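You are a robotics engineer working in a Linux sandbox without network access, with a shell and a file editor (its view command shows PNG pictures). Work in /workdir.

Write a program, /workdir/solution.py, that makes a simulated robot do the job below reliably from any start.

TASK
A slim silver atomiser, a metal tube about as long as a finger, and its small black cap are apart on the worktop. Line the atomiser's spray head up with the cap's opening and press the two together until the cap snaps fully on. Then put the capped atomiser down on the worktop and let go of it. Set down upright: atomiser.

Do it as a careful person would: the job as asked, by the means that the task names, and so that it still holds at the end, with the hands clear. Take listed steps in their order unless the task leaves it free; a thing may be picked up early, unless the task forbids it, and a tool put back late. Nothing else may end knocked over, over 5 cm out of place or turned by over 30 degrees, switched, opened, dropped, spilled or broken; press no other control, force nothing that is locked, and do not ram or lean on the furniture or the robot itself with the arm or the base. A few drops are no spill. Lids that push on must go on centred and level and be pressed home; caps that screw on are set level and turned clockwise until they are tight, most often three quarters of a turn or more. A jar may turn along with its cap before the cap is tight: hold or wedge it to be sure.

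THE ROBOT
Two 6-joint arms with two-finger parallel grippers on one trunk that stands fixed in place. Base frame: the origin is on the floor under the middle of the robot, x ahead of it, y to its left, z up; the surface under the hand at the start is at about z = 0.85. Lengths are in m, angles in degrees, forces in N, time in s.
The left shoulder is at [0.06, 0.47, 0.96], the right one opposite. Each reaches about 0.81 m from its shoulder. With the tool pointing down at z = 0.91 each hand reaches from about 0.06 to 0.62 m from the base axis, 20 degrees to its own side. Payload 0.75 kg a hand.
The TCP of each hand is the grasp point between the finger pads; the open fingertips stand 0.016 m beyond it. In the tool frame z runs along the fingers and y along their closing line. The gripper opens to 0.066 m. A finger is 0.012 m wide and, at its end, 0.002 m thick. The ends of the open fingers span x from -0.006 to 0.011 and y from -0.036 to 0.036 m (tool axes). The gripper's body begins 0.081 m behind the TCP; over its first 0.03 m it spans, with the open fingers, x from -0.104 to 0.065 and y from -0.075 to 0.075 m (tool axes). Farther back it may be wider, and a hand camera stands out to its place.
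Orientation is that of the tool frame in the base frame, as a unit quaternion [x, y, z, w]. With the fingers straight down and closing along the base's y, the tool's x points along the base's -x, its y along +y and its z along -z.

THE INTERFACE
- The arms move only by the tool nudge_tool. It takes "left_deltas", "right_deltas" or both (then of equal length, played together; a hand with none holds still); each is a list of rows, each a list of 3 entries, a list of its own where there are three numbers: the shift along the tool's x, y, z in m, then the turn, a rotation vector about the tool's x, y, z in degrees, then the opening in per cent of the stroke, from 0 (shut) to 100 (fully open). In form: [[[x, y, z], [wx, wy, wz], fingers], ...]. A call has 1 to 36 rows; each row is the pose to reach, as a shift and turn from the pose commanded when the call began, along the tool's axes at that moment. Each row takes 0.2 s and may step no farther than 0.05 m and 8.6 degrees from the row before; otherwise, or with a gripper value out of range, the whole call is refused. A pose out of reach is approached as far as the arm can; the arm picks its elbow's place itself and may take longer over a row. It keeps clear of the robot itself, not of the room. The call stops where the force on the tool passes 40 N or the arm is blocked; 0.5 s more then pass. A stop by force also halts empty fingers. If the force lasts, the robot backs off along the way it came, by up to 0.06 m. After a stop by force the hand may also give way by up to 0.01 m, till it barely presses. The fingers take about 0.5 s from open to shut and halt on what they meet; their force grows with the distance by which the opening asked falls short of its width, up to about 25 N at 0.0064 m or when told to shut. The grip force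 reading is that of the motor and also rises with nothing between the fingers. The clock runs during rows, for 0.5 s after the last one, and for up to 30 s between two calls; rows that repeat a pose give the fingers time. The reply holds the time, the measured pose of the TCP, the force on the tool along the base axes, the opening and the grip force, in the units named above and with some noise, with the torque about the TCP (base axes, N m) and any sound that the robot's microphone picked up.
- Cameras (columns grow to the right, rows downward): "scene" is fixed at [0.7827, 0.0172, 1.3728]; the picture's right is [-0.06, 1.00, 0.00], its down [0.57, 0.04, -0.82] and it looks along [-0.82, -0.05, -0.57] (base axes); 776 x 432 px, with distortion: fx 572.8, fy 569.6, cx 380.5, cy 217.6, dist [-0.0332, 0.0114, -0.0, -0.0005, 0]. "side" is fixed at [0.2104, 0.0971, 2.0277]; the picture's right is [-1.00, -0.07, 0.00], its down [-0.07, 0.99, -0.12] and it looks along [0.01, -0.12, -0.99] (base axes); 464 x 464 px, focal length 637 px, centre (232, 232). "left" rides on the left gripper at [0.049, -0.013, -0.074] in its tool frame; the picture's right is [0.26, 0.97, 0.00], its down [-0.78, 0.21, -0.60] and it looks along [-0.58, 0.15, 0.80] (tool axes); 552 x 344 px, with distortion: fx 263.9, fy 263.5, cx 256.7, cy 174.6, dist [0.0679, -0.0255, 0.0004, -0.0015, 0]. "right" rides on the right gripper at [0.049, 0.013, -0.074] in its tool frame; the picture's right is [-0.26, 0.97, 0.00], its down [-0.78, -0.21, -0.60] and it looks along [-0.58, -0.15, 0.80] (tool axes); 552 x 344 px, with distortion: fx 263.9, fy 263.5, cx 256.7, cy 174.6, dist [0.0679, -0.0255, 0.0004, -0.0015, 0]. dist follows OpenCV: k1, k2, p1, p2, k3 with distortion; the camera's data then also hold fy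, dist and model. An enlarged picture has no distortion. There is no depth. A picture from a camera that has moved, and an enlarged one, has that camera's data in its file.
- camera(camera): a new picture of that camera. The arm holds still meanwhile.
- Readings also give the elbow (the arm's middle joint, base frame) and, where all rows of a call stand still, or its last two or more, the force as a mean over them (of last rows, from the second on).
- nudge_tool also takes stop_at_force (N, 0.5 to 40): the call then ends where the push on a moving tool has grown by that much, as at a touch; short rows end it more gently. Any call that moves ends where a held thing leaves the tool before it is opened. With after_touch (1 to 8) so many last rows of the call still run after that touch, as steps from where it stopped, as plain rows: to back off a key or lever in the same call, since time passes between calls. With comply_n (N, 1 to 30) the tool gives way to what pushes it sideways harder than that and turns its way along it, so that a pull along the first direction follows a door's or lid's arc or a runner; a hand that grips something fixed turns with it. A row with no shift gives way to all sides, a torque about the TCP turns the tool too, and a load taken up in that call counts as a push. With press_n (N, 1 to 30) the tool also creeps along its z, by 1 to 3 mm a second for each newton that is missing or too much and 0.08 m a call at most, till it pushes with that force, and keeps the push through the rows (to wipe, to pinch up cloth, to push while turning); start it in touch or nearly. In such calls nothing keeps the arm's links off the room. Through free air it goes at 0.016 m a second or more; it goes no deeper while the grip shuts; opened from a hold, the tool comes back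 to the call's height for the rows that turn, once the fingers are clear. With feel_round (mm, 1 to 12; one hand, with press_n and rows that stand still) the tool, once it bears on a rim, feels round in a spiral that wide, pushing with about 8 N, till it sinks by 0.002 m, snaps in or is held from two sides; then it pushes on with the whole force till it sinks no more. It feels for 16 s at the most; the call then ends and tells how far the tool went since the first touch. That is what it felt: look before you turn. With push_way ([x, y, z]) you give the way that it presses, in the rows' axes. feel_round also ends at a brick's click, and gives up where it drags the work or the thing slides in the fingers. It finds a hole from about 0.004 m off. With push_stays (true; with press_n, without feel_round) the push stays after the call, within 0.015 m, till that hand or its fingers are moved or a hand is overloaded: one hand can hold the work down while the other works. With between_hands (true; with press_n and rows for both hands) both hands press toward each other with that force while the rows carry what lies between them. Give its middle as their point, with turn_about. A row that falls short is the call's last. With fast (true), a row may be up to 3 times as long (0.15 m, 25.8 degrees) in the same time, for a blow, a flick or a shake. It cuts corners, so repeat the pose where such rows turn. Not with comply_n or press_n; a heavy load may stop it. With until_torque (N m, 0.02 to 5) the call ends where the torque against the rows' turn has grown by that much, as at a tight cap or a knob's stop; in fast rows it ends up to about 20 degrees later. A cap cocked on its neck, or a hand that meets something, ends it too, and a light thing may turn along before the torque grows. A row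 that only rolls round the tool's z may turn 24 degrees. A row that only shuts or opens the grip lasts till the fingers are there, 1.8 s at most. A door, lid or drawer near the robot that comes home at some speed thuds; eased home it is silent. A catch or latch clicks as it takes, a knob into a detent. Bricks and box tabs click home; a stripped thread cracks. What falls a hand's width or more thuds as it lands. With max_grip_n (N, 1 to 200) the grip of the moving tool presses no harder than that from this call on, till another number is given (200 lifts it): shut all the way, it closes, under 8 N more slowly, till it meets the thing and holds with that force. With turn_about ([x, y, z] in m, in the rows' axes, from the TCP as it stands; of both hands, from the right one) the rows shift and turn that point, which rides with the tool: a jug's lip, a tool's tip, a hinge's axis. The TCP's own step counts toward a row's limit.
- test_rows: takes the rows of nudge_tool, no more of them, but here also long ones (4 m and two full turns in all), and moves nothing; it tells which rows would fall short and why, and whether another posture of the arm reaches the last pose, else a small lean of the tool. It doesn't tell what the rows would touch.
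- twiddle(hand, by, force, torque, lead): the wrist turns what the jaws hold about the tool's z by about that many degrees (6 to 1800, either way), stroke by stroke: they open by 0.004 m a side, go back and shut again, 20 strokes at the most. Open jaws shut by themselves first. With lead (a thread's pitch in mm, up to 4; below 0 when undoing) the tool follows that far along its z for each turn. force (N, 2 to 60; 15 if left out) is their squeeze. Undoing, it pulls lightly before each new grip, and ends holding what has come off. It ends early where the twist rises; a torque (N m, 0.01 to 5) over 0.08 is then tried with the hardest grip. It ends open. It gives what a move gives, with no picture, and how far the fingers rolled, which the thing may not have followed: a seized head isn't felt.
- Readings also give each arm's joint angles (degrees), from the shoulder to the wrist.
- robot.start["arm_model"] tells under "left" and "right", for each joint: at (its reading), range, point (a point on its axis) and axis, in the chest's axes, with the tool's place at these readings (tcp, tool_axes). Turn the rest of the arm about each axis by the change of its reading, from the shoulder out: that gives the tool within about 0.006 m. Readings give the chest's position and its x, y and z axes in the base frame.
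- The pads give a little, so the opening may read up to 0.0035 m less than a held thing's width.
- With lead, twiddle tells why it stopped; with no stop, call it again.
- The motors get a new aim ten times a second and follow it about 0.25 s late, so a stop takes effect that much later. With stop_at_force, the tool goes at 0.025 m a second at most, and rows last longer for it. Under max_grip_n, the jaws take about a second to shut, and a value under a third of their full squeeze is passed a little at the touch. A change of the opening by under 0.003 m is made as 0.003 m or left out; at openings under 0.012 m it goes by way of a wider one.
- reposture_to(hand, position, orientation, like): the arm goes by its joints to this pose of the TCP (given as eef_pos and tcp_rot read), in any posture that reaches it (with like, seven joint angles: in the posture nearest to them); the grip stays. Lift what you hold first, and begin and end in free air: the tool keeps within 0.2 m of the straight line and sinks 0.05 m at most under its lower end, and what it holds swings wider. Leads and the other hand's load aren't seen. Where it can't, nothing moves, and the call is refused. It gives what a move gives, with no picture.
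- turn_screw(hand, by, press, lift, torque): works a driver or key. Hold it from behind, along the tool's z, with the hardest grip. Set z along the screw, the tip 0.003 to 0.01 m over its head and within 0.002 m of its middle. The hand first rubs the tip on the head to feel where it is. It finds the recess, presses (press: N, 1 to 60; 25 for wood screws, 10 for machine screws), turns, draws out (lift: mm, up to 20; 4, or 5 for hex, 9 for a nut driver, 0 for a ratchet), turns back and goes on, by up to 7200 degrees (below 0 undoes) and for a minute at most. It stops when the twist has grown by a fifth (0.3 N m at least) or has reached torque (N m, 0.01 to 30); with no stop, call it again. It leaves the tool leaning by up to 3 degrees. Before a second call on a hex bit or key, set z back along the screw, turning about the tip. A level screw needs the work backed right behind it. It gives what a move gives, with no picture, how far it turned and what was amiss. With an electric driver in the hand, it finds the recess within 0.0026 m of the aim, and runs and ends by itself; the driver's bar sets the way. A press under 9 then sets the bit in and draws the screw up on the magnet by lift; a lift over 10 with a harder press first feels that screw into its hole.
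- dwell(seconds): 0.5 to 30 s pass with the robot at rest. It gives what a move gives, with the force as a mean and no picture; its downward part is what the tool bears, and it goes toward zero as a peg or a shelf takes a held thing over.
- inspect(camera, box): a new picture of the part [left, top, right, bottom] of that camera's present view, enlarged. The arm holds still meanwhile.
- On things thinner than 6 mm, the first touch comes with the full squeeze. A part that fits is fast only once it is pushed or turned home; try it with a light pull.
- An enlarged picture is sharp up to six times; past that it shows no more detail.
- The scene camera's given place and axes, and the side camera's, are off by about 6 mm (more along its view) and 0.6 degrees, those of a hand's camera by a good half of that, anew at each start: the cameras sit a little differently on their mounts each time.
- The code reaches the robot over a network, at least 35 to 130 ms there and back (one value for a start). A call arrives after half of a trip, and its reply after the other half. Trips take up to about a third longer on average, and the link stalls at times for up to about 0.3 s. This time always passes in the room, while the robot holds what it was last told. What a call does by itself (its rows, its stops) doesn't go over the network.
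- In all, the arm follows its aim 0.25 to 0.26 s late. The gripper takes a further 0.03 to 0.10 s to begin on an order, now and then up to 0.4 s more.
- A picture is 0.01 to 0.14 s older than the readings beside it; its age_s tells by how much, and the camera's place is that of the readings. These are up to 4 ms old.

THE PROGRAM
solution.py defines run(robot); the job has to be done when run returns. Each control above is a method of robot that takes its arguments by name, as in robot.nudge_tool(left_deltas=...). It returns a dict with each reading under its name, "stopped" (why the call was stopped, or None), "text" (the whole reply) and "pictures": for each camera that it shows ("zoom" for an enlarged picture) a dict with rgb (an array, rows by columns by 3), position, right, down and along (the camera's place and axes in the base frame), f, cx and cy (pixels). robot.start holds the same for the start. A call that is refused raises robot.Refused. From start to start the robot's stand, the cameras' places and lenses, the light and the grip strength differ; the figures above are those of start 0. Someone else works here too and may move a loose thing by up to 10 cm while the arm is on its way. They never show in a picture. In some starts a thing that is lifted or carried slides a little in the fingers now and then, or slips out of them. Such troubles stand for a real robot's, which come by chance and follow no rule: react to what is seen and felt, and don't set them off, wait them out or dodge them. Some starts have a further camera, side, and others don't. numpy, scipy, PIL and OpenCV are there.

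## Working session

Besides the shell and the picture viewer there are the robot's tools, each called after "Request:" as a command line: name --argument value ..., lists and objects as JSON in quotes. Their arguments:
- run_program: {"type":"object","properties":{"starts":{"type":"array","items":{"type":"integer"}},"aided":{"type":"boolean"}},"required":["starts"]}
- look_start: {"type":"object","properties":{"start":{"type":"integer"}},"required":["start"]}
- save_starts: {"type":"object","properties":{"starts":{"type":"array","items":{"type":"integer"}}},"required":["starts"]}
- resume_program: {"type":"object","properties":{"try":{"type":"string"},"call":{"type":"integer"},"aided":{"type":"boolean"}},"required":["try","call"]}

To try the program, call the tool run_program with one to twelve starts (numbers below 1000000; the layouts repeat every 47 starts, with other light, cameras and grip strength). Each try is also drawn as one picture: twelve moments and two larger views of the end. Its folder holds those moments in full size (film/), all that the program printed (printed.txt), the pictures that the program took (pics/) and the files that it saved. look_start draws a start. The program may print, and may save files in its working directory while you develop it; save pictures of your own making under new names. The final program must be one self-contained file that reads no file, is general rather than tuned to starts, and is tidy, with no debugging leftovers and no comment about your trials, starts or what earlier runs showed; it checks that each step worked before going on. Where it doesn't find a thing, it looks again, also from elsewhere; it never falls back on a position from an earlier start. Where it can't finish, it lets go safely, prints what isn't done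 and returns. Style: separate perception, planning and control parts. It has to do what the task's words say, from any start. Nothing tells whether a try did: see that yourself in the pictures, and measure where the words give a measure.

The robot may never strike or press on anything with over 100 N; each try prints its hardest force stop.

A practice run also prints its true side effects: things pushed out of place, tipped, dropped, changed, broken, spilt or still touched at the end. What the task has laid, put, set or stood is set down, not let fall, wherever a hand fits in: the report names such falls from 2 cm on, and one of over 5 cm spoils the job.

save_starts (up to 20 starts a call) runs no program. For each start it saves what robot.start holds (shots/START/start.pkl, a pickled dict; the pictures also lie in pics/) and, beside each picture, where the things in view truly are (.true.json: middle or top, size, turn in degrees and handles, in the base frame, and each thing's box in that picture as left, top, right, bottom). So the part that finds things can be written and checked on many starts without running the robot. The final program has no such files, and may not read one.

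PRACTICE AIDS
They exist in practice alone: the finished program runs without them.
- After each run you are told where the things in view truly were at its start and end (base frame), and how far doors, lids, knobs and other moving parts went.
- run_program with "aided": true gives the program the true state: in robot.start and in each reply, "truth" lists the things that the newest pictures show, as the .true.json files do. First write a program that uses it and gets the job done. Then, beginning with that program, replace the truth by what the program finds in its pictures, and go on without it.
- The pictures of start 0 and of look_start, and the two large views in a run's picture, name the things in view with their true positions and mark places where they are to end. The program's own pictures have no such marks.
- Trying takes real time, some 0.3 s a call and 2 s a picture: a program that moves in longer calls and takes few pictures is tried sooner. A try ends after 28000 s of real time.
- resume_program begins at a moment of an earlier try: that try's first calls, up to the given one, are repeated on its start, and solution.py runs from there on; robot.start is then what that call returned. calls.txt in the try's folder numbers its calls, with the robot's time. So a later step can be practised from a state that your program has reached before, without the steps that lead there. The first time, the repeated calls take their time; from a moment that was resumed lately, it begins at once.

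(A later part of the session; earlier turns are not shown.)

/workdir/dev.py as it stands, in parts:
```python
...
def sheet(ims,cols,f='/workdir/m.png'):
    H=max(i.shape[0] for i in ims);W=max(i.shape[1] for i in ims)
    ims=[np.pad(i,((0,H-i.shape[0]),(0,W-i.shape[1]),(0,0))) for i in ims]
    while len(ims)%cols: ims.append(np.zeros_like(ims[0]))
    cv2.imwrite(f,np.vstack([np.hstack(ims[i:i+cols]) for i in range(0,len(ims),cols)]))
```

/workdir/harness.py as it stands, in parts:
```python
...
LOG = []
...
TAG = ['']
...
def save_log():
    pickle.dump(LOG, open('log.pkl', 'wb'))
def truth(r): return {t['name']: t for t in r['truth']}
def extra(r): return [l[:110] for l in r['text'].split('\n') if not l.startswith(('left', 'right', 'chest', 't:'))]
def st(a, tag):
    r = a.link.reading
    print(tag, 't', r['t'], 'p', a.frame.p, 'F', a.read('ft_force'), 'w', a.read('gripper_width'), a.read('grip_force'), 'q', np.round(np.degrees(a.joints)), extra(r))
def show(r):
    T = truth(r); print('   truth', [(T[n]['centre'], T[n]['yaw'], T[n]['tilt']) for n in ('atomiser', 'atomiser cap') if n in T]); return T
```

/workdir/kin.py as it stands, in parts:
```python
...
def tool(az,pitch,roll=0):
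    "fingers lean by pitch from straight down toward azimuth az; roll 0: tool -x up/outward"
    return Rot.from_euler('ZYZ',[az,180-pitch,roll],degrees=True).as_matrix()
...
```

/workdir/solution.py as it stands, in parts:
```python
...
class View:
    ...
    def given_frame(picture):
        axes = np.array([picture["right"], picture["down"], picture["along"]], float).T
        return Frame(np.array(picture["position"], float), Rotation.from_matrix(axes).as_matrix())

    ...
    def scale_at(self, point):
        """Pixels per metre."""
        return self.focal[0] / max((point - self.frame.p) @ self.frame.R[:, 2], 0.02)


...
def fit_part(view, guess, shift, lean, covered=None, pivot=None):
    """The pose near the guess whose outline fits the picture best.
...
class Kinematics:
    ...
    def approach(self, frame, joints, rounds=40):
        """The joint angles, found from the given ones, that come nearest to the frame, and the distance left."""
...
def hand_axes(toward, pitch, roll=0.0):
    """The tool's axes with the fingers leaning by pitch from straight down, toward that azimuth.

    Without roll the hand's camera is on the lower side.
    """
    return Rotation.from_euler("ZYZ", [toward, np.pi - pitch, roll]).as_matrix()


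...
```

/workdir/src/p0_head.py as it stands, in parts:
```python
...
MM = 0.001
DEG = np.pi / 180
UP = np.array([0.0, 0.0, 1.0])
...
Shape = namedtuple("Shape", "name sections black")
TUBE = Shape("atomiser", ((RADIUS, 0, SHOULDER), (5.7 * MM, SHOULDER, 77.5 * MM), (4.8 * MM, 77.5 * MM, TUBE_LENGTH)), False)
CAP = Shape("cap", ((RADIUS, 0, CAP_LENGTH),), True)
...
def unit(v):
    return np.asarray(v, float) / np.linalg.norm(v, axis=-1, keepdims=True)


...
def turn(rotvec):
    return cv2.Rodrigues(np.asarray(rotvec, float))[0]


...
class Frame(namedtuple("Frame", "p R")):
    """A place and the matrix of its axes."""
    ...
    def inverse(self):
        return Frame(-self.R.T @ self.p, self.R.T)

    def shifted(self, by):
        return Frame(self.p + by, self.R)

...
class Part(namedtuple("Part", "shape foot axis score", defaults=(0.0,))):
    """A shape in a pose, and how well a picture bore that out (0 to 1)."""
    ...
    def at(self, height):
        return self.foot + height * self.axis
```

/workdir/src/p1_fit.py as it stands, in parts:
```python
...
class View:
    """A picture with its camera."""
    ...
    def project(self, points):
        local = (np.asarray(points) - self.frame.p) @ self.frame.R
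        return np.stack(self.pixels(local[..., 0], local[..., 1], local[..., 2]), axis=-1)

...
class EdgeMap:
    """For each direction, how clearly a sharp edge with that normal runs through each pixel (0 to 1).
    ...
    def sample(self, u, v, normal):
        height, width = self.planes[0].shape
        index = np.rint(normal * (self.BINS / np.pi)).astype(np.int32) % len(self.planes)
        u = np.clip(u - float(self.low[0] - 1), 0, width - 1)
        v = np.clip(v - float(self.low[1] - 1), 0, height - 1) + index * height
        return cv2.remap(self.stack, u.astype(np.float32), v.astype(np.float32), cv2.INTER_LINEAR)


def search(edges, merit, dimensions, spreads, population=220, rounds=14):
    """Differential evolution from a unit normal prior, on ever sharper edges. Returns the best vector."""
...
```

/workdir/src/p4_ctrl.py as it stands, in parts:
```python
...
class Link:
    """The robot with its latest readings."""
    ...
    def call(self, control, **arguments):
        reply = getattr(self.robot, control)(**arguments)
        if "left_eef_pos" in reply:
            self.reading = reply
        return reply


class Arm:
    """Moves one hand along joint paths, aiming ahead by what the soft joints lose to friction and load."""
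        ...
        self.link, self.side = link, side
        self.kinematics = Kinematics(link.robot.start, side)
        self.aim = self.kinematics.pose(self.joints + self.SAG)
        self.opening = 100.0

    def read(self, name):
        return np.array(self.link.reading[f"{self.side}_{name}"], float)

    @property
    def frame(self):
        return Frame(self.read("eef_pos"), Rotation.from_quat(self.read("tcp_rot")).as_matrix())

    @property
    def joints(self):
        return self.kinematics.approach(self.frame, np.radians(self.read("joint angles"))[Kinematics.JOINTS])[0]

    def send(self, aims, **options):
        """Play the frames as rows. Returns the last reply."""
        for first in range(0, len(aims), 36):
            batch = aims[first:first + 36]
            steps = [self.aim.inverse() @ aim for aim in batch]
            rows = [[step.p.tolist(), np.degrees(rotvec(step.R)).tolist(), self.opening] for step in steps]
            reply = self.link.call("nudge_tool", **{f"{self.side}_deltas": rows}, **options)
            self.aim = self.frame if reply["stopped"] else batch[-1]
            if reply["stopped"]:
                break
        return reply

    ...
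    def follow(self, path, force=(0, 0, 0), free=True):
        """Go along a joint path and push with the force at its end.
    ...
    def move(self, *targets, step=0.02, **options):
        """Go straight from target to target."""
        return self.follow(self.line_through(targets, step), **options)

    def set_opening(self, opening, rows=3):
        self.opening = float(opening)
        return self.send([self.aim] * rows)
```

View /workdir/m.png

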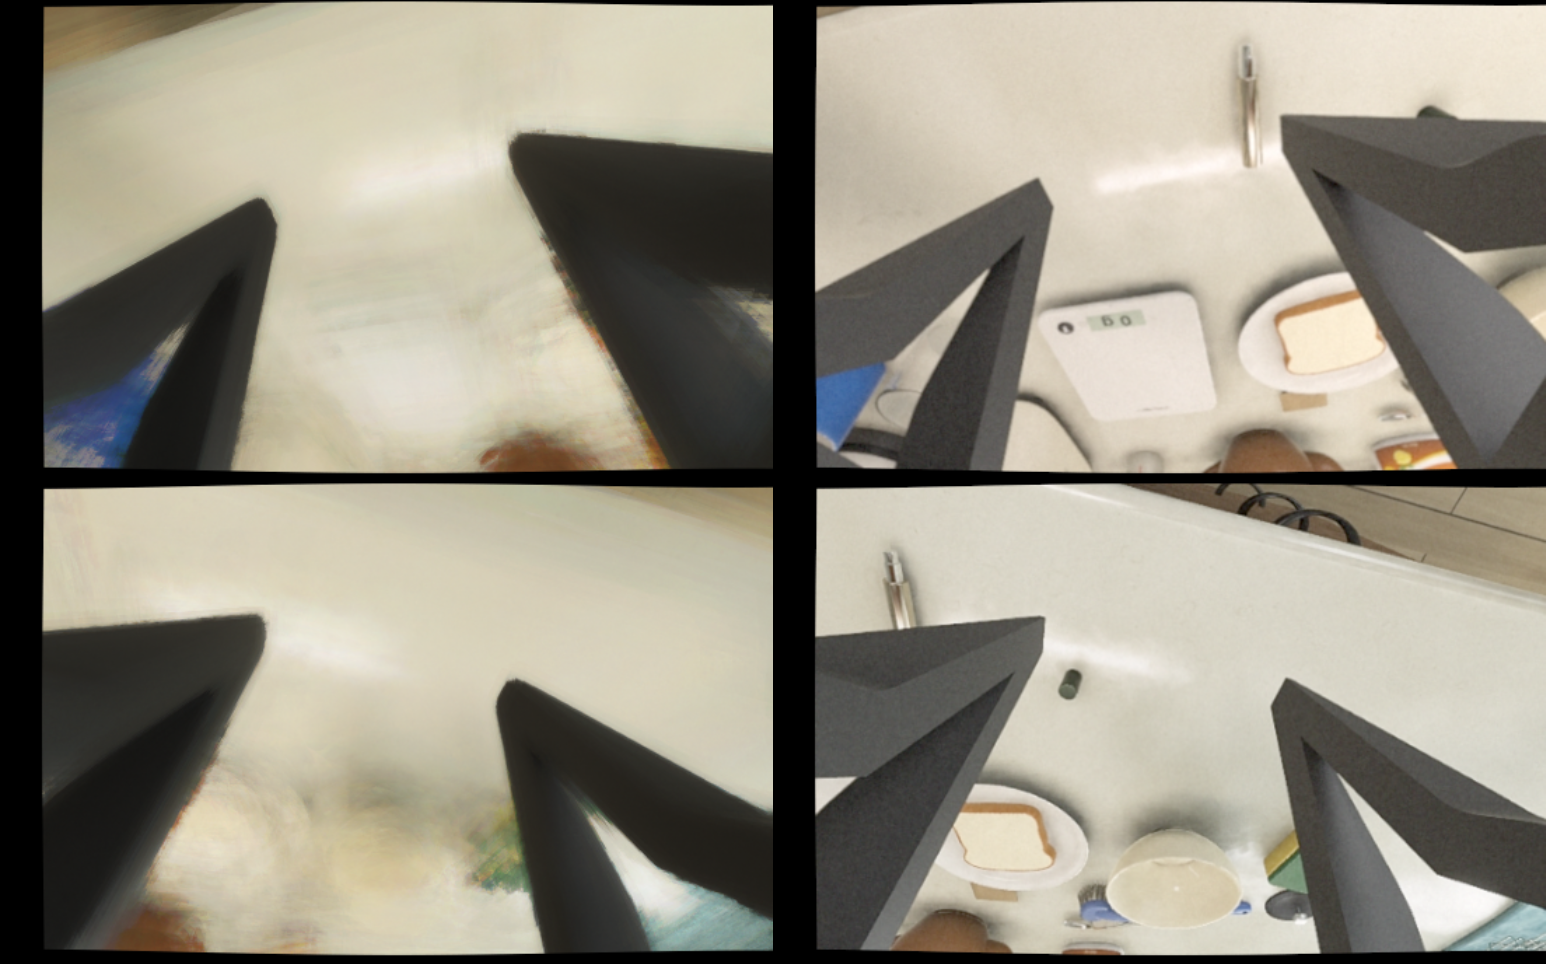

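```bash
cd /workdir; cat > e9.py <<'EOF'
from dev import *
from scipy.optimize import least_squares
def toolframe(d,h): return Frame(np.array(d[h+'_eef_pos']),Rotation.from_quat(d[h+'_tcp_rot']).as_matrix())
# model: A(x,y) B(x,y) at z=.016; slopes of outer edge (dx,dy per -z), of inner edge
def corners(m,w=0.066):
    A=np.array([m[0],m[1]+w/2,0.016]);B=np.array([m[2],m[3]+w/2,0.016])
    return np.array([A+0.03*np.array([m[4],m[5],-1]),A,B,B+0.03*np.array([m[6],m[7],-1])])
def samples(m,w=0.066):
    P=[];T=[]
    for s in (1,-1):
        c=corners(m,w)*[1,s,1]
        for a,b,n in zip(c,c[1:],(14,6,14)):
            t=(np.arange(n)+1)/(n+1);P.append(a+t[:,None]*(b-a));T.append(np.tile((b-a)*s,(n,1)))
    return np.vstack(P),np.vstack(T)
data=[]
for h in ('right','left'):
    for s in range(60):
        d=pickle.load(open(f'shots/{s}/start.pkl','rb'));p=d['pictures'][h]
        v=View(p);v.frame=toolframe(d,h).inverse()@v.frame;data.append((h,s,v,d[h+'_gripper_width']))
# first model from the median picture
v=data[0][2];v0=Frame(np.array([0.0487,0.013,-0.074]),v.frame.R)
obs={-1:[(43,312),(262,197),(277,224),(233,470)],1:[(773,153),(513,133),(510,160),(675,470)]}
def res(m):
    r=[]
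    for s in obs:
        c=(corners(m)*[1,s,1]-v0.p)@v0.R;u=c[:,:2]/c[:,2:]*264+[276,172];o=np.array(obs[s])/1.4
        r+=list(u[1]-o[1])+list(u[2]-o[2])
        for i,j in ((0,1),(3,2)):
            t=unit(o[i]-o[j]);e=u[i]-o[j];r.append(t[0]*e[1]-t[1]*e[0])
    return r
f=least_squares(res,[.006,.002,-.006,0,.3,.3,-.1,0],x_scale=[.001]*4+[.1]*4);m=f.x;print(m,np.round(f.fun,1))
def measure(v,m,w,off,R):
    P,T=samples(m,w);u=v.project(P-off);t=unit(v.project(P-off+T*.01)-u);n=np.c_[t[:,1],-t[:,0]]
    g=np.sqrt(v.rgb.mean(2).astype(np.float32));k=np.arange(-R,R+.01,.25)
    q=(u[:,None]+n[:,None]*k[:,None]).astype(np.float32)
    pr=cv2.remap(g,q[...,0],q[...,1],cv2.INTER_CUBIC);dg=np.abs(np.gradient(cv2.GaussianBlur(pr,(9,1),2),axis=1))
    return u+n*k[dg.argmax(1)][:,None],n
offs=np.zeros((120,3))
for it,R in enumerate((14,8,4,3,2,2)):
    M=[]
    for i,(h,s,v,w) in enumerate(data):
        q,n=measure(v,m,w,offs[i],R);P=samples(m,w)[0];M.append((q,n))
        offs[i]=least_squares(lambda o:np.sum((v.project(P-o)-q)*n,1),offs[i],x_scale=.001,loss='cauchy',f_scale=max(.4,R/6)).x
    if it<1: continue
    def res(x):
        r=[]
        for i,(h,s,v,w) in enumerate(data):
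            P=samples(x,w)[0];e=np.sum((v.project(P-offs[i])-M[i][0])*M[i][1],1)
            Jm=np.array([np.sum((v.project(P-offs[i]-dd)-M[i][0])*M[i][1],1)-e for dd in np.eye(3)*1e-4]).T/1e-4
            if i not in Wt: Wt[i]=1/np.sqrt(1+(e/.5)**2)
            Jw=np.vstack([Jm*Wt[i][:,None],np.eye(3)*1.0/0.002]);ew=np.r_[e*Wt[i],offs[i]*1.0/0.002]
            r.append(ew-Jw@np.linalg.lstsq(Jw,ew,rcond=None)[0])
        return np.concatenate(r)
    Wt={}
    f=least_squares(res,m,x_scale=[.001]*4+[.1]*4,max_nfev=4);m=f.x
    print(m,'rms',np.sqrt(np.mean(f.fun**2)),'mean off',offs[:60].mean(0)*1000,offs[60:].mean(0)*1000,'sd',offs.std(0)*1000)
pickle.dump((m,offs),open('fingers.pkl','wb'))
print(np.round(corners(m,0)*1000,2),np.abs(offs).max(0))
EOF
python3 e9.py
```

```text
[ 0.0078  0.0015 -0.0003  0.0007  0.1807  0.5739 -0.6035  0.2005] [-1.9 -0.4 -1.6 -3.2  0.  -0.  -1.1  1.2  0.1  3.4 -0.   0. ]
[ 0.009   0.0003 -0.0006  0.      0.1842  0.5209 -0.3795  0.106 ] rms 0.3788741328842409 mean off [ 0.3287  0.4711 -2.5549] [ 0.3831 -0.7298 -2.7712] sd [2.4825 2.1428 4.0999]
[ 0.0092  0.0001 -0.0007 -0.      0.1763  0.5401 -0.3812  0.1078] rms 0.38995784351679413 mean off [ 0.0648 -0.1142 -0.0429] [ 0.1311 -0.1605 -0.2519] sd [2.3953 2.0219 4.1209]
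[ 0.0091  0.0002 -0.001   0.0001  0.1783  0.5232 -0.3593  0.0976] rms 0.38516965001887976 mean off [-0.0451 -0.1802  0.5735] [ 0.0254 -0.1055  0.3607] sd [2.4049 2.0344 4.1507]
[ 0.0092  0.0002 -0.001   0.0001  0.1789  0.5155 -0.3534  0.0945] rms 0.3823299815379677 mean off [-0.0414 -0.1717  0.4177] [ 0.0176 -0.103   0.1818] sd [2.4069 2.038  4.1643]
[ 0.0092  0.0002 -0.001   0.0001  0.1793  0.5114 -0.3518  0.0935] rms 0.38263157884893095 mean off [-0.0329 -0.1775  0.4213] [ 0.0219 -0.0935  0.1913] sd [2.4072 2.0359 4.1551]
[[ 14.54  15.59 -14.  ]
 [  9.16   0.25  16.  ]
 [ -1.     0.12  16.  ]
 [-11.56   2.93 -14.  ]] [0.0064 0.0053 0.0154]
```

```bash
cd /workdir; cat >> e9.py <<'EOF'
O=np.array([offs[i]@data[i][2].frame.R for i in range(120)])*1000
print('in camera axes sd',O.std(0),'corr',np.corrcoef(O.T).round(2).tolist())
print('left-right corr',[round(np.corrcoef(O[:60,k],O[60:,k])[0,1],2) for k in range(3)])
import copy
for mode in ('t','t+rot','t+f','t+rot+f'):
    rr=[];X=[]
    for i,(h,s,v,w) in enumerate(data):
        q,n=measure(v,m,w,offs[i],2);P=samples(m,w)[0]
        def res(x):
            u=copy.copy(v);u.frame=Frame(v.frame.p+v.frame.R@x[:3]/1000,v.frame.R@turn(x[3:6]*DEG*('rot' in mode)));u.focal=v.focal*(1+x[6]/100*('f' in mode))
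            return np.r_[np.sum((u.project(P)-q)*n,1),0.3*x/[3,3,6,.5,.5,.5,2]]
        f=least_squares(res,np.r_[O[i],0,0,0,0],loss='cauchy',f_scale=.5);rr.append(np.median(np.abs(f.fun[:-7])));X.append(f.x)
    print(mode,np.mean(rr).round(3),np.std(X,0).round(2),np.mean(X,0).round(2))
print(sorted(set(d[2].focal[0] for d in data)))
EOF
python3 e9.py | tail -7
```

```text
in camera axes sd [1.9284 2.4131 4.2031] corr [[1.0, -0.04, -0.08], [-0.04, 1.0, -0.39], [-0.08, -0.39, 1.0]]
left-right corr [np.float64(-0.1), np.float64(-0.22), np.float64(-0.23)]
t 0.225 [1.93 2.41 4.2  0.   0.   0.   0.  ] [-0.12 -0.16  0.24  0.    0.    0.    0.  ]
t+rot 0.12 [1.86 2.51 4.21 0.22 0.27 0.2  0.  ] [-0.2  -0.25  0.27 -0.05  0.04 -0.01  0.  ]
t+f 0.185 [1.93 2.42 4.5  0.   0.   0.   2.2 ] [-0.13 -0.2   0.46  0.    0.    0.   -0.19]
t+rot+f 0.119 [1.86 2.42 3.98 0.18 0.28 0.2  0.81] [-0.2  -0.23  0.21 -0.04  0.04 -0.01  0.08]
[np.float64(263.9)]
```

```bash
cd /workdir; cat > src/p2_hand.py <<'EOF'


class Fingers:
    """A hand's two fingers, each a wedge that narrows to its tip."""

    # In the tool's frame, with the fingers shut: the edges that the hand's camera sees against the background.
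    EDGES = np.array([[14.5, 15.6, -14], [9.2, 0.2, 16], [-1.0, 0.1, 16], [-11.6, 2.9, -14]]) * MM

    def __init__(self, tool, width):
        self.tool, self.width = tool, width

    def outline(self):
        """Points on the fingertips' edges and the edges' directions."""
        points, tangents = [], []
        for side in (1, -1):
            corners = (self.EDGES + [0, self.width / 2, 0]) * [1, side, 1]
            for a, b, count in zip(corners, corners[1:], (12, 8, 12)):
                points += [a + (b - a) * (k + 1) / (count + 1) for k in range(count)]
                tangents += [(a - b) * side] * count
        return self.tool.p + np.array(points) @ self.tool.R.T, np.array(tangents) @ self.tool.R.T

    def contain(self, points, margin):
        x, y, z = np.moveaxis((points - self.tool.p) @ self.tool.R, -1, 0)
        back, y = 16 * MM - z, np.abs(y) - self.width / 2
        return ((back > -margin) & (back < 0.12) & (x > -1 * MM - 0.35 * back - margin) & (x < 9.2 * MM + 0.18 * back + margin)
                & (y > 0.06 * back - margin) & (y < 1 * MM + 0.52 * back + margin))

    def cover(self, points, eye, margin=0.3 * MM):
        """Which points the fingers hide from the eye."""
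        along = np.r_[np.arange(2, 20, 1), np.arange(20, 120, 2)] * MM
        return self.contain(points[:, None] + unit(eye - points)[:, None] * along[:, None], margin).any(axis=1)


def find_mount_error(view, fingers):
    """How far a hand's camera sits from its given place, from where it sees its own fingertips; and the fit's score."""
    points, tangents = fingers.outline()
    pixels = view.project(points)
    edges = EdgeMap(view, (pixels.min(axis=0) - 40, pixels.max(axis=0) + 40), True)
    step = view.project(points + 0.01 * tangents) - pixels
    normal = np.arctan2(-step[:, 0], step[:, 1])
    spread = np.diag([3, 3, 6]) * MM @ view.frame.R.T

    def merit(x):
        seen = view.project(points - (x @ spread)[:, None])
        return edges.sample(seen[..., 0], seen[..., 1], normal).mean(axis=1)

    best = search(edges, merit, 3, (8, 4, 2, 0), population=120)
    return best @ spread, merit(best[None])[0]
EOF
cat > e10.py <<'EOF'
from dev import *
m,offs=pickle.load(open('fingers.pkl','rb'))
def toolframe(d,h): return Frame(np.array(d[h+'_eef_pos']),Rotation.from_quat(d[h+'_tcp_rot']).as_matrix())
i=0;E=[];t=time.time()
for h in ('right','left'):
    for s in range(60):
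        d=pickle.load(open(f'shots/{s}/start.pkl','rb'));v=View(d['pictures'][h]);T=toolframe(d,h)
        o,sc=find_mount_error(v,Fingers(T,d[h+'_gripper_width']));e=(o@T.R-offs[i])*1000;i+=1;E.append([*e,sc])
E=np.array(E);print(E.mean(0),E.std(0),np.abs(E).max(0),np.sort(E[:,3])[:8],time.time()-t)
EOF
python3 e10.py
```

```text
[ 0.1759 -0.0667 -0.3675  0.8121] [1.2299 0.9745 2.8956 0.0618] [ 9.2293  6.541  19.3235  0.89  ] [0.6116 0.6228 0.6469 0.6482 0.6495 0.6575 0.6862 0.6956] 29.614214658737183
```

```bash
cd /workdir; cat >> e10.py <<'EOF'
for i in np.argsort(-np.linalg.norm(E[:,:3],axis=1))[:10]: print(i,E[i],offs[i]*1000)
print(np.median(np.abs(E),0))
EOF
python3 e10.py
```

```text
[ 0.1759 -0.0667 -0.3675  0.8121] [1.2299 0.9745 2.8956 0.0618] [ 9.2293  6.541  19.3235  0.89  ] [0.6116 0.6228 0.6469 0.6482 0.6495 0.6575 0.6862 0.6956] 28.18710231781006
48 [  9.2293  -4.0081 -19.3235   0.8761] [-0.5899 -0.5084 13.2255]
20 [  6.6648   6.541  -14.2567   0.7096] [ 0.0446 -2.0715 13.7116]
35 [-5.4259 -5.5874 14.3863  0.874 ] [ -0.037    0.6212 -15.408 ]
13 [ 1.8081 -0.3664 10.6728  0.7831] [ 2.5357  1.1315 -6.0455]
97 [ 2.4887 -2.6351 -5.5831  0.7529] [-1.007  -1.2732  7.2285]
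12 [ 2.6242  2.4966 -5.3774  0.7554] [ 1.6857 -0.4924  6.6466]
72 [ 2.0847 -2.3458 -5.4733  0.87  ] [ 2.1193 -4.2504 -5.2919]
82 [ 2.2541 -2.3506 -5.0765  0.86  ] [ 1.594  -1.3002  4.0451]
79 [-0.3359 -0.0351 -1.0398  0.6228] [2.1334 3.777  0.2644]
113 [ 0.2235 -0.0628  0.9388  0.6116] [-1.5237  0.2569 -1.7767]
[0.0336 0.0213 0.1767 0.8253]
```

```bash
cd /workdir; cat > e10.py <<'EOF'
from dev import *
m,offs=pickle.load(open('fingers.pkl','rb'))
def toolframe(d,h): return Frame(np.array(d[h+'_eef_pos']),Rotation.from_quat(d[h+'_tcp_rot']).as_matrix())
ims=[]
for i in (20,13,97,12,79,113):
    h=('right','left')[i//60];s=i%60
    d=pickle.load(open(f'shots/{s}/start.pkl','rb'));v=View(d['pictures'][h]);T=toolframe(d,h)
    F=Fingers(T,d[h+'_gripper_width']);o,sc=find_mount_error(v,F);print(i,o@v.frame.R*1000)
    im=cv2.resize(v.rgb[...,::-1],None,fx=2,fy=2,interpolation=cv2.INTER_CUBIC)
    for oo,c in ((o,(0,0,255)),(T.R@offs[i],(0,255,0))):
        for u in v.project(F.outline()[0]-oo): cv2.circle(im,(int(u[0]*2+.5),int(u[1]*2+.5)),2,c,-1)
    ims.append(im[150:500,150:900])
sheet(ims,2)
EOF
python3 e10.py
```

```text
20 [ 2.5949 -5.804  -4.987 ]
13 [-0.3719 -6.2878  1.0912]
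97 [-3.3967 -2.9362 -0.1361]
12 [ 0.8356 -4.5137 -1.7697]
79 [ 4.0749 -0.1649 -1.0967]
113 [-0.1438  1.5488  0.1044]
```

View /workdir/m.png

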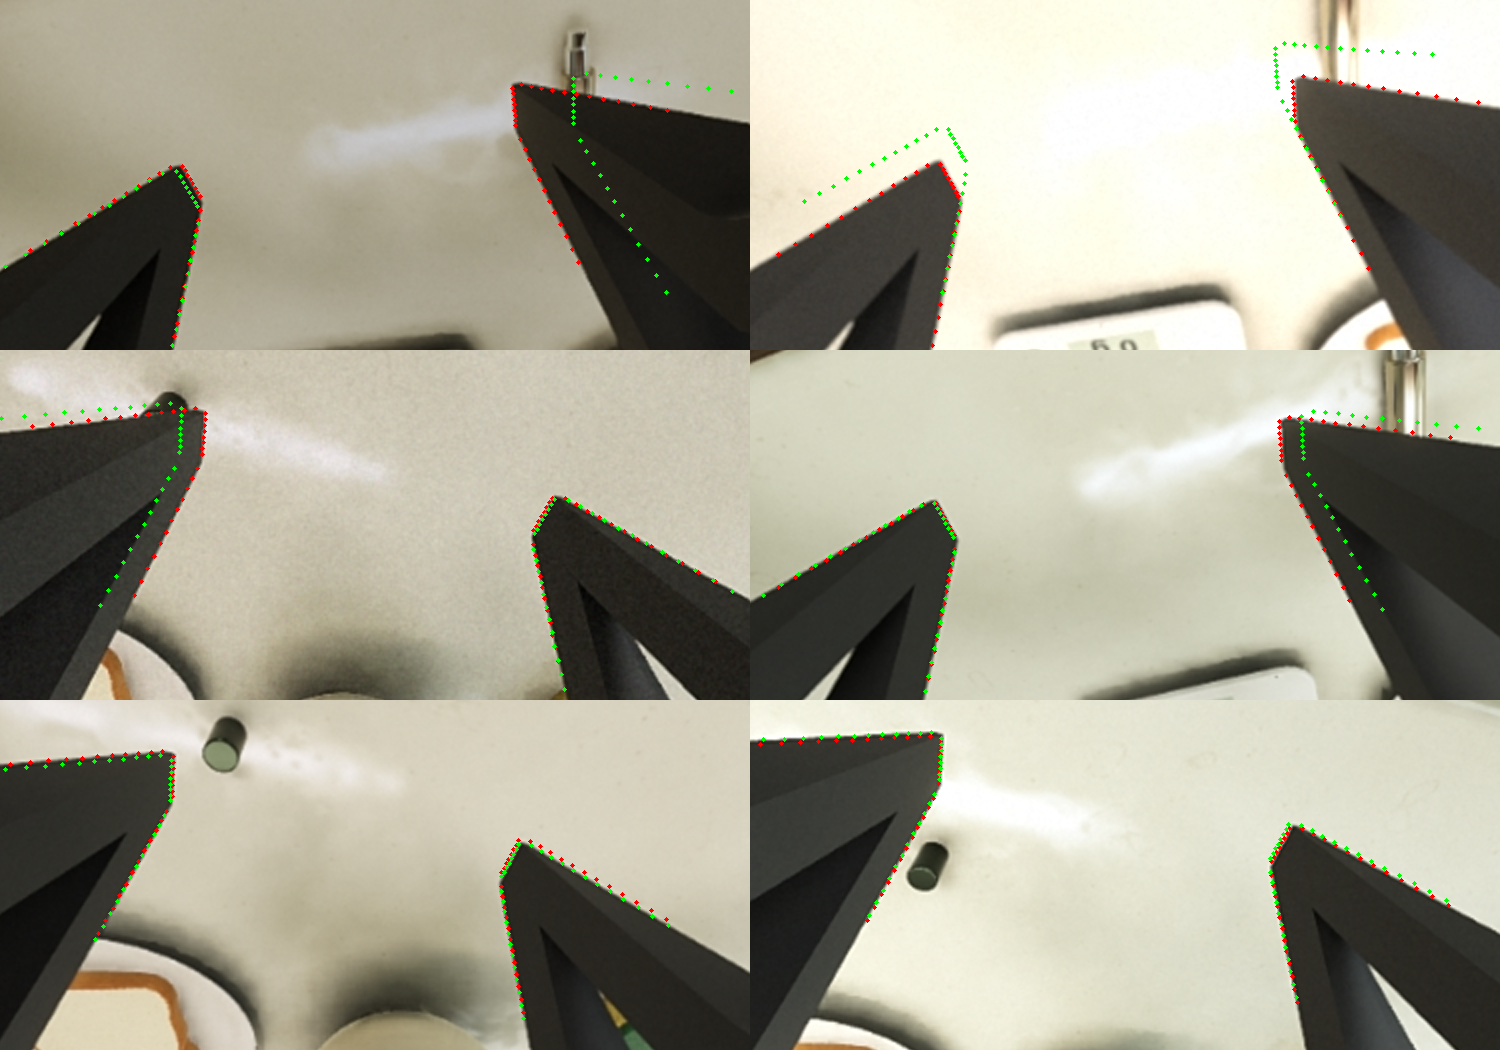

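```bash
cd /workdir; sed -i 's/^RADIUS = .*/RADIUS = 7.75 * MM/; s/^SHOULDER = .*/SHOULDER = 66.3 * MM/; s/5\.7 \* MM/5.4 * MM/; s/77\.5 \* MM/78.5 * MM/g; s/4\.8 \* MM/4.45 * MM/' src/p0_head.py
cat >> src/p2_hand.py <<'EOF'


class Camera:
    """A fixed camera, or with an arm the one on its hand."""

    def __init__(self, link, name, arm=None):
        self.link, self.name, self.arm = link, name, arm
        self.first = link.robot.start["pictures"][name]
        self.mount_error = np.zeros(3)
        if arm:
            self.mount = arm.frame.inverse() @ View.given_frame(self.first)

    def calibrate(self, picture):
        """Correct the mount by the fingertips. Tells whether they were seen clearly."""
        error, score = find_mount_error(View(picture), self.arm.fingers)
        self.mount_error = error @ self.arm.frame.R
        return score > 0.5

    def corrected(self, frame):
        return frame.shifted(self.arm.frame.R @ self.mount_error) if self.arm else frame

    def view_of(self, picture):
        return View(picture, self.corrected(View.given_frame(picture)))

    @property
    def field(self):
        """Where things would show in a picture taken now."""
        return View(self.first, self.corrected(self.arm.frame @ self.mount) if self.arm else None)

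    def picture(self):
        return self.view_of(self.link.call("camera", camera=self.name)["pictures"][self.name])

    def close_up(self, points, margin):
        """A view enlarged to the points and a margin around them."""
        field = self.field
        pixels = field.project(points)
        half = np.ptp(pixels, axis=0) / 2 + margin * field.scale_at(np.mean(points, axis=0))
        zoom = np.clip(np.min(field.size / 2 / half), 1, 6)
        if zoom < 1.15:
            return self.picture()
        half = field.size / 2 / zoom
        middle = np.clip((pixels.min(axis=0) + pixels.max(axis=0)) / 2, half, field.size - half)
        box = [int(round(edge)) for edge in np.r_[middle - half, middle + half]]
        return self.view_of(self.link.call("inspect", camera=self.name, box=box)["pictures"]["zoom"])
EOF
python3 - <<'EOF'
s=open('/workdir/src/p4_ctrl.py').read()
s=s.replace('''    def send(self, aims''','''    @property
    def fingers(self):
        return Fingers(self.frame, float(self.read("gripper_width")))

    def send(self, aims''',1)
open('/workdir/src/p4_ctrl.py','w').write(s)
EOF
cat >> harness.py <<'EOF'
_view_of = Camera.view_of
def _view_logged(self, picture):
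    v = _view_of(self, picture)
    if LOG and LOG[-1].get('file'): LOG[-1]['frame'] = tuple(v.frame); LOG[-1]['cam'] = self.name
    return v
Camera.view_of = _view_logged
def note(**k): LOG[-1].setdefault('note', {}).update({a: (b.shape.name, b.foot, b.axis, b.score) if isinstance(b, Part) else b for a, b in k.items()})
EOF
cat > probe.py <<'EOF'
GP=np.array([3,0,8])*MM
def go(robot):
    link=Link(robot);L=Arm(link,'left');R=Arm(link,'right')
    cl,cr,cs=Camera(link,'left',L),Camera(link,'right',R),Camera(link,'scene')
    cl.calibrate(cl.first);cr.calibrate(cr.first)
    def T(): return truth(LOG[-1]) if LOG and LOG[-1].get('truth') else truth(robot.start)
    known=truth(robot.start)
    def tr(): 
        known.update(T());return np.array(known['atomiser']['centre']),np.array(known['atomiser cap']['centre'])
    def shot(cam,tag,part=None,z=None,m=0.012,**k):
        TAG[0]=tag
        v=cam.picture() if part is None else cam.close_up([part.at(h) for h in (z or (0,part.length))],m)
        note(**k);tr();return v
    A,C=tr();X=np.array([1.,0,0])
    L.move(Frame(np.array([0.33,0.27,1.03]),hand_axes(-40*DEG,20*DEG)))
    Rg=hand_axes(0,30*DEG,np.pi)
    q=R.joints;q[5]-=np.pi
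    q,e=R.kinematics.approach(Frame(A+[-0.02,0,0.12],Rg),q)
    R.follow([q])
    R.move(Frame(A-Rg[:,2]*0.06,Rg))
    shot(cr,'tube_hover');A,C=tr();tube=Part(TUBE,A+0.043*X,-X);note(tube=tube)
    shot(cr,'tube_hover',tube,m=0.02,tube=tube)
    G=tube.at(0.042)-Rg@GP
    R.opening=70.;R.move(Frame(G+[0,0,0.015],Rg))
    shot(cr,'tube_near',tube=tube)
    for k in range(5):
        P=Frame(np.r_[G[:2],R.frame.p[2]-0.008],Rg);R.move(P,step=0.004,free=False)
        if R.frame.p[2]>P.p[2]+0.004: break
    st(R,'touch')
    R.move(R.frame,free=False);R.set_opening(0)
    def held(arm,shape,h,pitch):
        ax=np.array([-np.sin(pitch),0,-np.cos(pitch)]);return Part(shape,GP-h*ax,ax)
    tube=held(R,TUBE,0.042,60*DEG)
    shot(cr,'tube_shut',tube=R.frame@tube)
    R.move(R.frame.shifted(0.05*UP))
    shot(cr,'tube_lift',tube=R.frame@tube)
    Rs=hand_axes(55*DEG,60*DEG);S=np.array([A[0]+0.02,A[1]+0.05,0.915])
    q,e=R.kinematics.approach(Frame(S,Rs),np.radians([35,15,100,0,20,0]))
    R.follow([q]);st(R,'upright')
    shot(cr,'tube_up',tube=R.frame@tube);show(LOG[-1])
    for k in range(6):
        P=Frame(np.r_[S[:2],R.frame.p[2]-0.008],Rs);R.move(P,step=0.004,free=False)
        if R.frame.p[2]>P.p[2]+0.004: break
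    st(R,'touch');R.move(R.frame,free=False)
    t=R.frame@tube
    shot(cr,'tube_stand',tube=t);shot(cr,'tube_stand_head',t,(0.058,0.088),tube=t);shot(cr,'tube_stand_foot',t,(0,0.03),tube=t);show(LOG[-1])
    shot(cs,'tube_stand_scene',t,tube=t)
    A,C=tr();cap=Part(CAP,C-0.0125*UP,UP)
    Rc=hand_axes(-55*DEG,40*DEG)
    for back in (0.06,0.025,0.0):
        L.move(Frame(cap.at(0.015)-Rc@GP-Rc[:,2]*back,Rc),step=0.01)
        if back==0.06: shot(cl,'cap_hover');A,C=tr();cap=Part(CAP,C-0.0125*UP,UP);note(cap=cap)
        v=shot(cl,'cap_near',cap,m=0.025 if back==0.06 else 0.012,cap=cap)
        s=0.008 if back==0.06 else 0.003
        cap=fit_part(v,cap,np.eye(3)*s,np.eye(3)[:2]*0.06,lambda p:L.fingers.cover(p,v.frame.p));note(fit=cap)
        print('cap fit',round(cap.score,2),np.round((cap.middle-C)*1000,1),np.round(cap.axis/DEG,1)[:2],'in tool',np.round((L.frame.inverse()@cap).at(0.015)*1000,1))
        if back==0.06: L.opening=70.
    cap=L.frame.inverse()@cap;cap=cap._replace(foot=cap.foot-[0,cap.middle[1],0])
    L.set_opening(0);st(L,'shut')
    shot(cl,'cap_shut',L.frame@cap,cap=L.frame@cap);show(LOG[-1])
    L.move(L.frame.shifted(0.11*UP))
    shot(cl,'cap_lift',L.frame@cap,cap=L.frame@cap)
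    for i,gap in enumerate((0.02,0.010,0.005)):
        A,C=tr()
        P=L.frame.p+A+[0,0,0.043+0.0125+gap]-C
        L.move(Frame(P+0.012*UP,Rc),Frame(P,Rc),step=0.01 if i else 0.02)
        c=L.frame@cap;t=R.frame@tube
        tl=Part(TUBE,c.foot-(0.086+gap)*UP,UP);cR=Part(CAP,t.at(0.086+gap),t.axis)
        shot(cl,f'align{i}',tl,(0.05,0.111+gap),0.008,cap=c,tube=tl)
        shot(cr,f'align{i}',t,(0.06,0.105+gap),0.008,cap=cR,tube=t)
    shot(cs,'align_scene',t,(0,0.115),cap=cR,tube=t);show(LOG[-1])
    TAG[0]='insert'
    P0=L.frame;A,C=tr();depth=C[2]-A[2]-0.036;snapped=False
    for d in (depth-0.012,depth+0.004):
        r=L.move(P0.shifted(-d*UP),step=0.003,free=False);print('  down',round(d*1000),np.round((L.frame.p-P0.p)*1000,1),L.read('ft_force'),extra(r));snapped|='snap' in r['text']
        if P0.p[2]-L.frame.p[2]<d-0.004: break
    if P0.p[2]-L.frame.p[2]<depth-0.005:
        shot(cl,'stuck',tl,(0.05,0.116),0.008,cap=L.frame@cap,tube=tl)
        r=L.send([L.aim]*10,press_n=10,feel_round=5,push_way=list(L.aim.R.T@-UP));print('  feel',np.round((L.frame.p-P0.p)*1000,1),extra(r));snapped|='snap' in r['text']
    for f in (8,13,18):
        if snapped: break
        r=L.move(L.frame.shifted(-0.001*UP),force=-f*UP,free=False);print('  press',f,np.round((L.frame.p-P0.p)*1000,1),extra(r));snapped|='snap' in r['text']
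    L.move(L.frame,free=False)
    shot(cl,'pressed',tl,(0.04,0.095),0.008,cap=L.frame@cap,tube=tl)
    L.set_opening(60)
    shot(cl,'let_go',tl,(0.04,0.095),0.008,cap=L.frame@cap,tube=tl);show(LOG[-1])
    L.move(L.frame.shifted(-0.05*Rc[:,2]))
    t=R.frame@tube
    shot(cl,'capped',tube=tl);shot(cr,'capped',tube=t);shot(cs,'capped_scene',t,tube=t)
    R.set_opening(30);R.set_opening(70);shot(cr,'released',tube=t)
    R.move(R.frame.shifted(-0.04*Rs[:,2]+0.01*UP));shot(cr,'clear',tube=t);shot(cs,'clear_scene',t,tube=t);show(LOG[-1]);print('SNAPPED',snapped)
def run(robot):
    try: go(robot)
    finally: save_log()
EOF
cat src/p*.py harness.py probe.py > solution.py
```

```text
(no output)
```

Request:
run_program --starts '[2]' --aided true

```text
start 2: the program ran to its end; ended at 65 s after 63 calls; force stops 0; side effects: none; picture: runs/016_start2/film.png
truly, at the start (base frame, m): atomiser middle [0.417, 0.0, 0.858], turned -90.0 degrees; worktop top [0.68, -0.12, 0.85], turned -90.0 degrees; atomiser cap middle [0.45, 0.13, 0.862], turned -90.0 degrees; kitchen scale tare button middle [0.604, -0.205, 0.869], slid to -0.0 (shut 0.0, open 0.002); kitchen scale middle [0.69, -0.15, 0.859], turned -90.0 degrees; top right drawer middle [0.542, -0.118, 0.689], slid to 0.0 (shut 0.0, open 0.4); slice of bread middle [0.679, 0.07, 0.863]; side plate middle [0.68, 0.07, 0.86], turned -90.0 degrees; tumbler middle [0.615, -0.34, 0.896], turned -90.0 degrees; cereal bowl middle [0.66, 0.27, 0.884], turned -90.0 degrees
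truly, at the end (base frame, m): atomiser middle [0.443, 0.049, 0.893], turned 150.0 degrees; worktop top [0.68, -0.12, 0.85], turned -90.0 degrees; atomiser cap middle [0.443, 0.049, 0.929], turned -87.0 degrees; slice of bread middle [0.679, 0.07, 0.863]; side plate middle [0.68, 0.07, 0.86], turned -90.0 degrees; kitchen scale tare button middle [0.604, -0.205, 0.869], slid to -0.0 (shut 0.0, open 0.002); kitchen scale middle [0.69, -0.15, 0.859], turned -90.0 degrees; cereal bowl middle [0.66, 0.27, 0.884], turned -90.0 degrees; tumbler middle [0.615, -0.34, 0.896], turned -90.0 degrees; tea bag middle [0.822, 0.05, 0.854], turned -84.0 degrees; dish brush middle [0.785, 0.29, 0.87], turned -87.0 degrees; sponge middle [0.63, 0.43, 0.866]
truly, parts that move: kitchen scale tare button slides from 0 (shut) to 2 (open) mm: -0 at the start, -0 to -0 on the way, -0 at the end; top right drawer slides from 0 (shut) to 400 (open) mm: 0 at the start, 0 to 0 on the way, 0 at the end; top left drawer slides from 0 (shut) to 400 (open) mm: 0 at the start, 0 to 0 on the way, 0 at the end
touch t 14.8 p [0.411  0.0022 0.8694] F [ 2.9 13.9 14.6] w 0.0467 2.4 q [  62.   43.   66.  -31.   59. -105.] []
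upright t 24.0 p [0.4383 0.0524 0.9165] F [ 8.4 18.2 -7.2] w 0.0143 33.2 q [ 54.  34.  88. -20.  -2.  19.] []
   truth [([0.449, 0.054, 0.911], 150.0, 4), ([0.45, 0.13, 0.862], -90.0, 0)]
touch t 25.5 p [0.4373 0.0496 0.9129] F [0.9 6.7 3.1] w 0.0143 32.6 q [ 54.  34.  89. -21.  -4.  20.] []
   truth [([0.448, 0.051, 0.906], 151.0, 5), ([0.45, 0.13, 0.862], -90.0, 0)]
cap fit 0.87 [5.7 4.6 3.7] [-0.5  3.7] in tool [-1.7  8.  62.4]
cap fit 0.79 [5.9 5.8 4.1] [-1.6  5.1] in tool [ 3.1  1.  33.1]
cap fit 0.73 [6.4 6.4 3.6] [-0.7  3.8] in tool [5.3 0.3 8.9]
shut t 38.1 p [0.4558 0.1358 0.8794] F [-5.3  4.2  5.1] w 0.0143 33.0 q [ 35.  21. 109.  49.  17. -64.] []
   truth [([0.448, 0.05, 0.907], 151.0, 5), ([0.45, 0.128, 0.864], -90.0, 2)]
   truth [([0.448, 0.05, 0.908], 151.0, 5), ([0.447, 0.049, 0.967], -87.0, 3)]
  down 11 [ 0.3 -0.3 -5.1] [ 2.8 -3.   9.8] []
  feel [  3.7  -1.6 -26.8] ['the left tool went since the first touch: [0.0023, -0.0018, -0.0214]', 'stopped in row 10 (left hand): it sank and bears again, or is held from two sides; the commanded pose is now t']
  press 8 [  2.8  -1.3 -28.2] []
  press 13 [  1.6  -0.6 -34. ] []
  press 18 [  0.4  -0.5 -39.2] []
   truth [([0.445, 0.048, 0.894], 150.0, 4), ([0.448, 0.046, 0.93], -87.0, 4)]
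   truth [([0.443, 0.049, 0.893], 150.0, 0), ([0.443, 0.049, 0.929], -87.0, 0)]
SNAPPED False
```

```bash
cd /workdir; python3 - <<'EOF'
s=open('/workdir/src/p4_ctrl.py').read()
s=s.replace('''    def set_opening(''','''    def lower_to_touch(self, at_most, way=-UP, start=None):
        """Go down in short steps till the hand stops following them, then ease off. Tells whether it touched."""
        start, stalled, step = start or self.frame, 0.0, 5 * MM
        for count in range(1, int(at_most / step) + 3):
            before = self.frame.p
            self.move(start.shifted(count * step * way), step=step / 2, free=False)
            lost = step - (self.frame.p - before) @ way
            stalled = stalled + lost if lost > step / 2 and count > 1 else 0.0
            if stalled > 1.3 * step:
                break
        self.move(self.frame, free=False)
        return stalled > 1.3 * step

    def set_opening(''',1)
open('/workdir/src/p4_ctrl.py','w').write(s)
s=open('/workdir/probe.py').read()
import re
s=s.replace('''    for k in range(5):
        P=Frame(np.r_[G[:2],R.frame.p[2]-0.008],Rg);R.move(P,step=0.004,free=False)
        if R.frame.p[2]>P.p[2]+0.004: break
    st(R,'touch')
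    R.move(R.frame,free=False);R.set_opening(0)''','''    R.lower_to_touch(0.04,start=Frame(np.r_[G[:2],R.frame.p[2]],Rg));R.set_opening(0)''')
s=s.replace('''    for k in range(6):
        P=Frame(np.r_[S[:2],R.frame.p[2]-0.008],Rs);R.move(P,step=0.004,free=False)
        if R.frame.p[2]>P.p[2]+0.004: break
    st(R,'touch');R.move(R.frame,free=False)''','''    R.lower_to_touch(0.05)''')
s=s.replace(";st(R,'upright')","").replace(";st(L,'shut')","").replace("shot(cr,'tube_up',tube=R.frame@tube);show(LOG[-1])","shot(cr,'tube_up',tube=R.frame@tube)")
s=s.replace("        print('cap fit'","        if back==0: print('cap fit'").replace("cap=L.frame@cap);show(LOG[-1])\n    L.move(L.frame.shifted(0.11","cap=L.frame@cap)\n    L.move(L.frame.shifted(0.11")
s=s.replace("cap=L.frame@cap,tube=tl);show(LOG[-1])","cap=L.frame@cap,tube=tl)").replace("tube=t);show(LOG[-1]);print('SNAPPED',snapped)","tube=t);print('SNAPPED',snapped,'grip',R.link.grips)")
s=s.replace("    TAG[0]='insert'\n","    TAG[0]='insert';link.grips=(float(L.read('grip_force')),float(R.read('grip_force')))\n")
open('/workdir/probe.py','w').write(s)
EOF
sed -i "s/def extra(r): return \[l\[:110\]/def extra(r): return [l[:70]/" harness.py
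cat src/p*.py harness.py probe.py > solution.py
```

```text
(no output)
```

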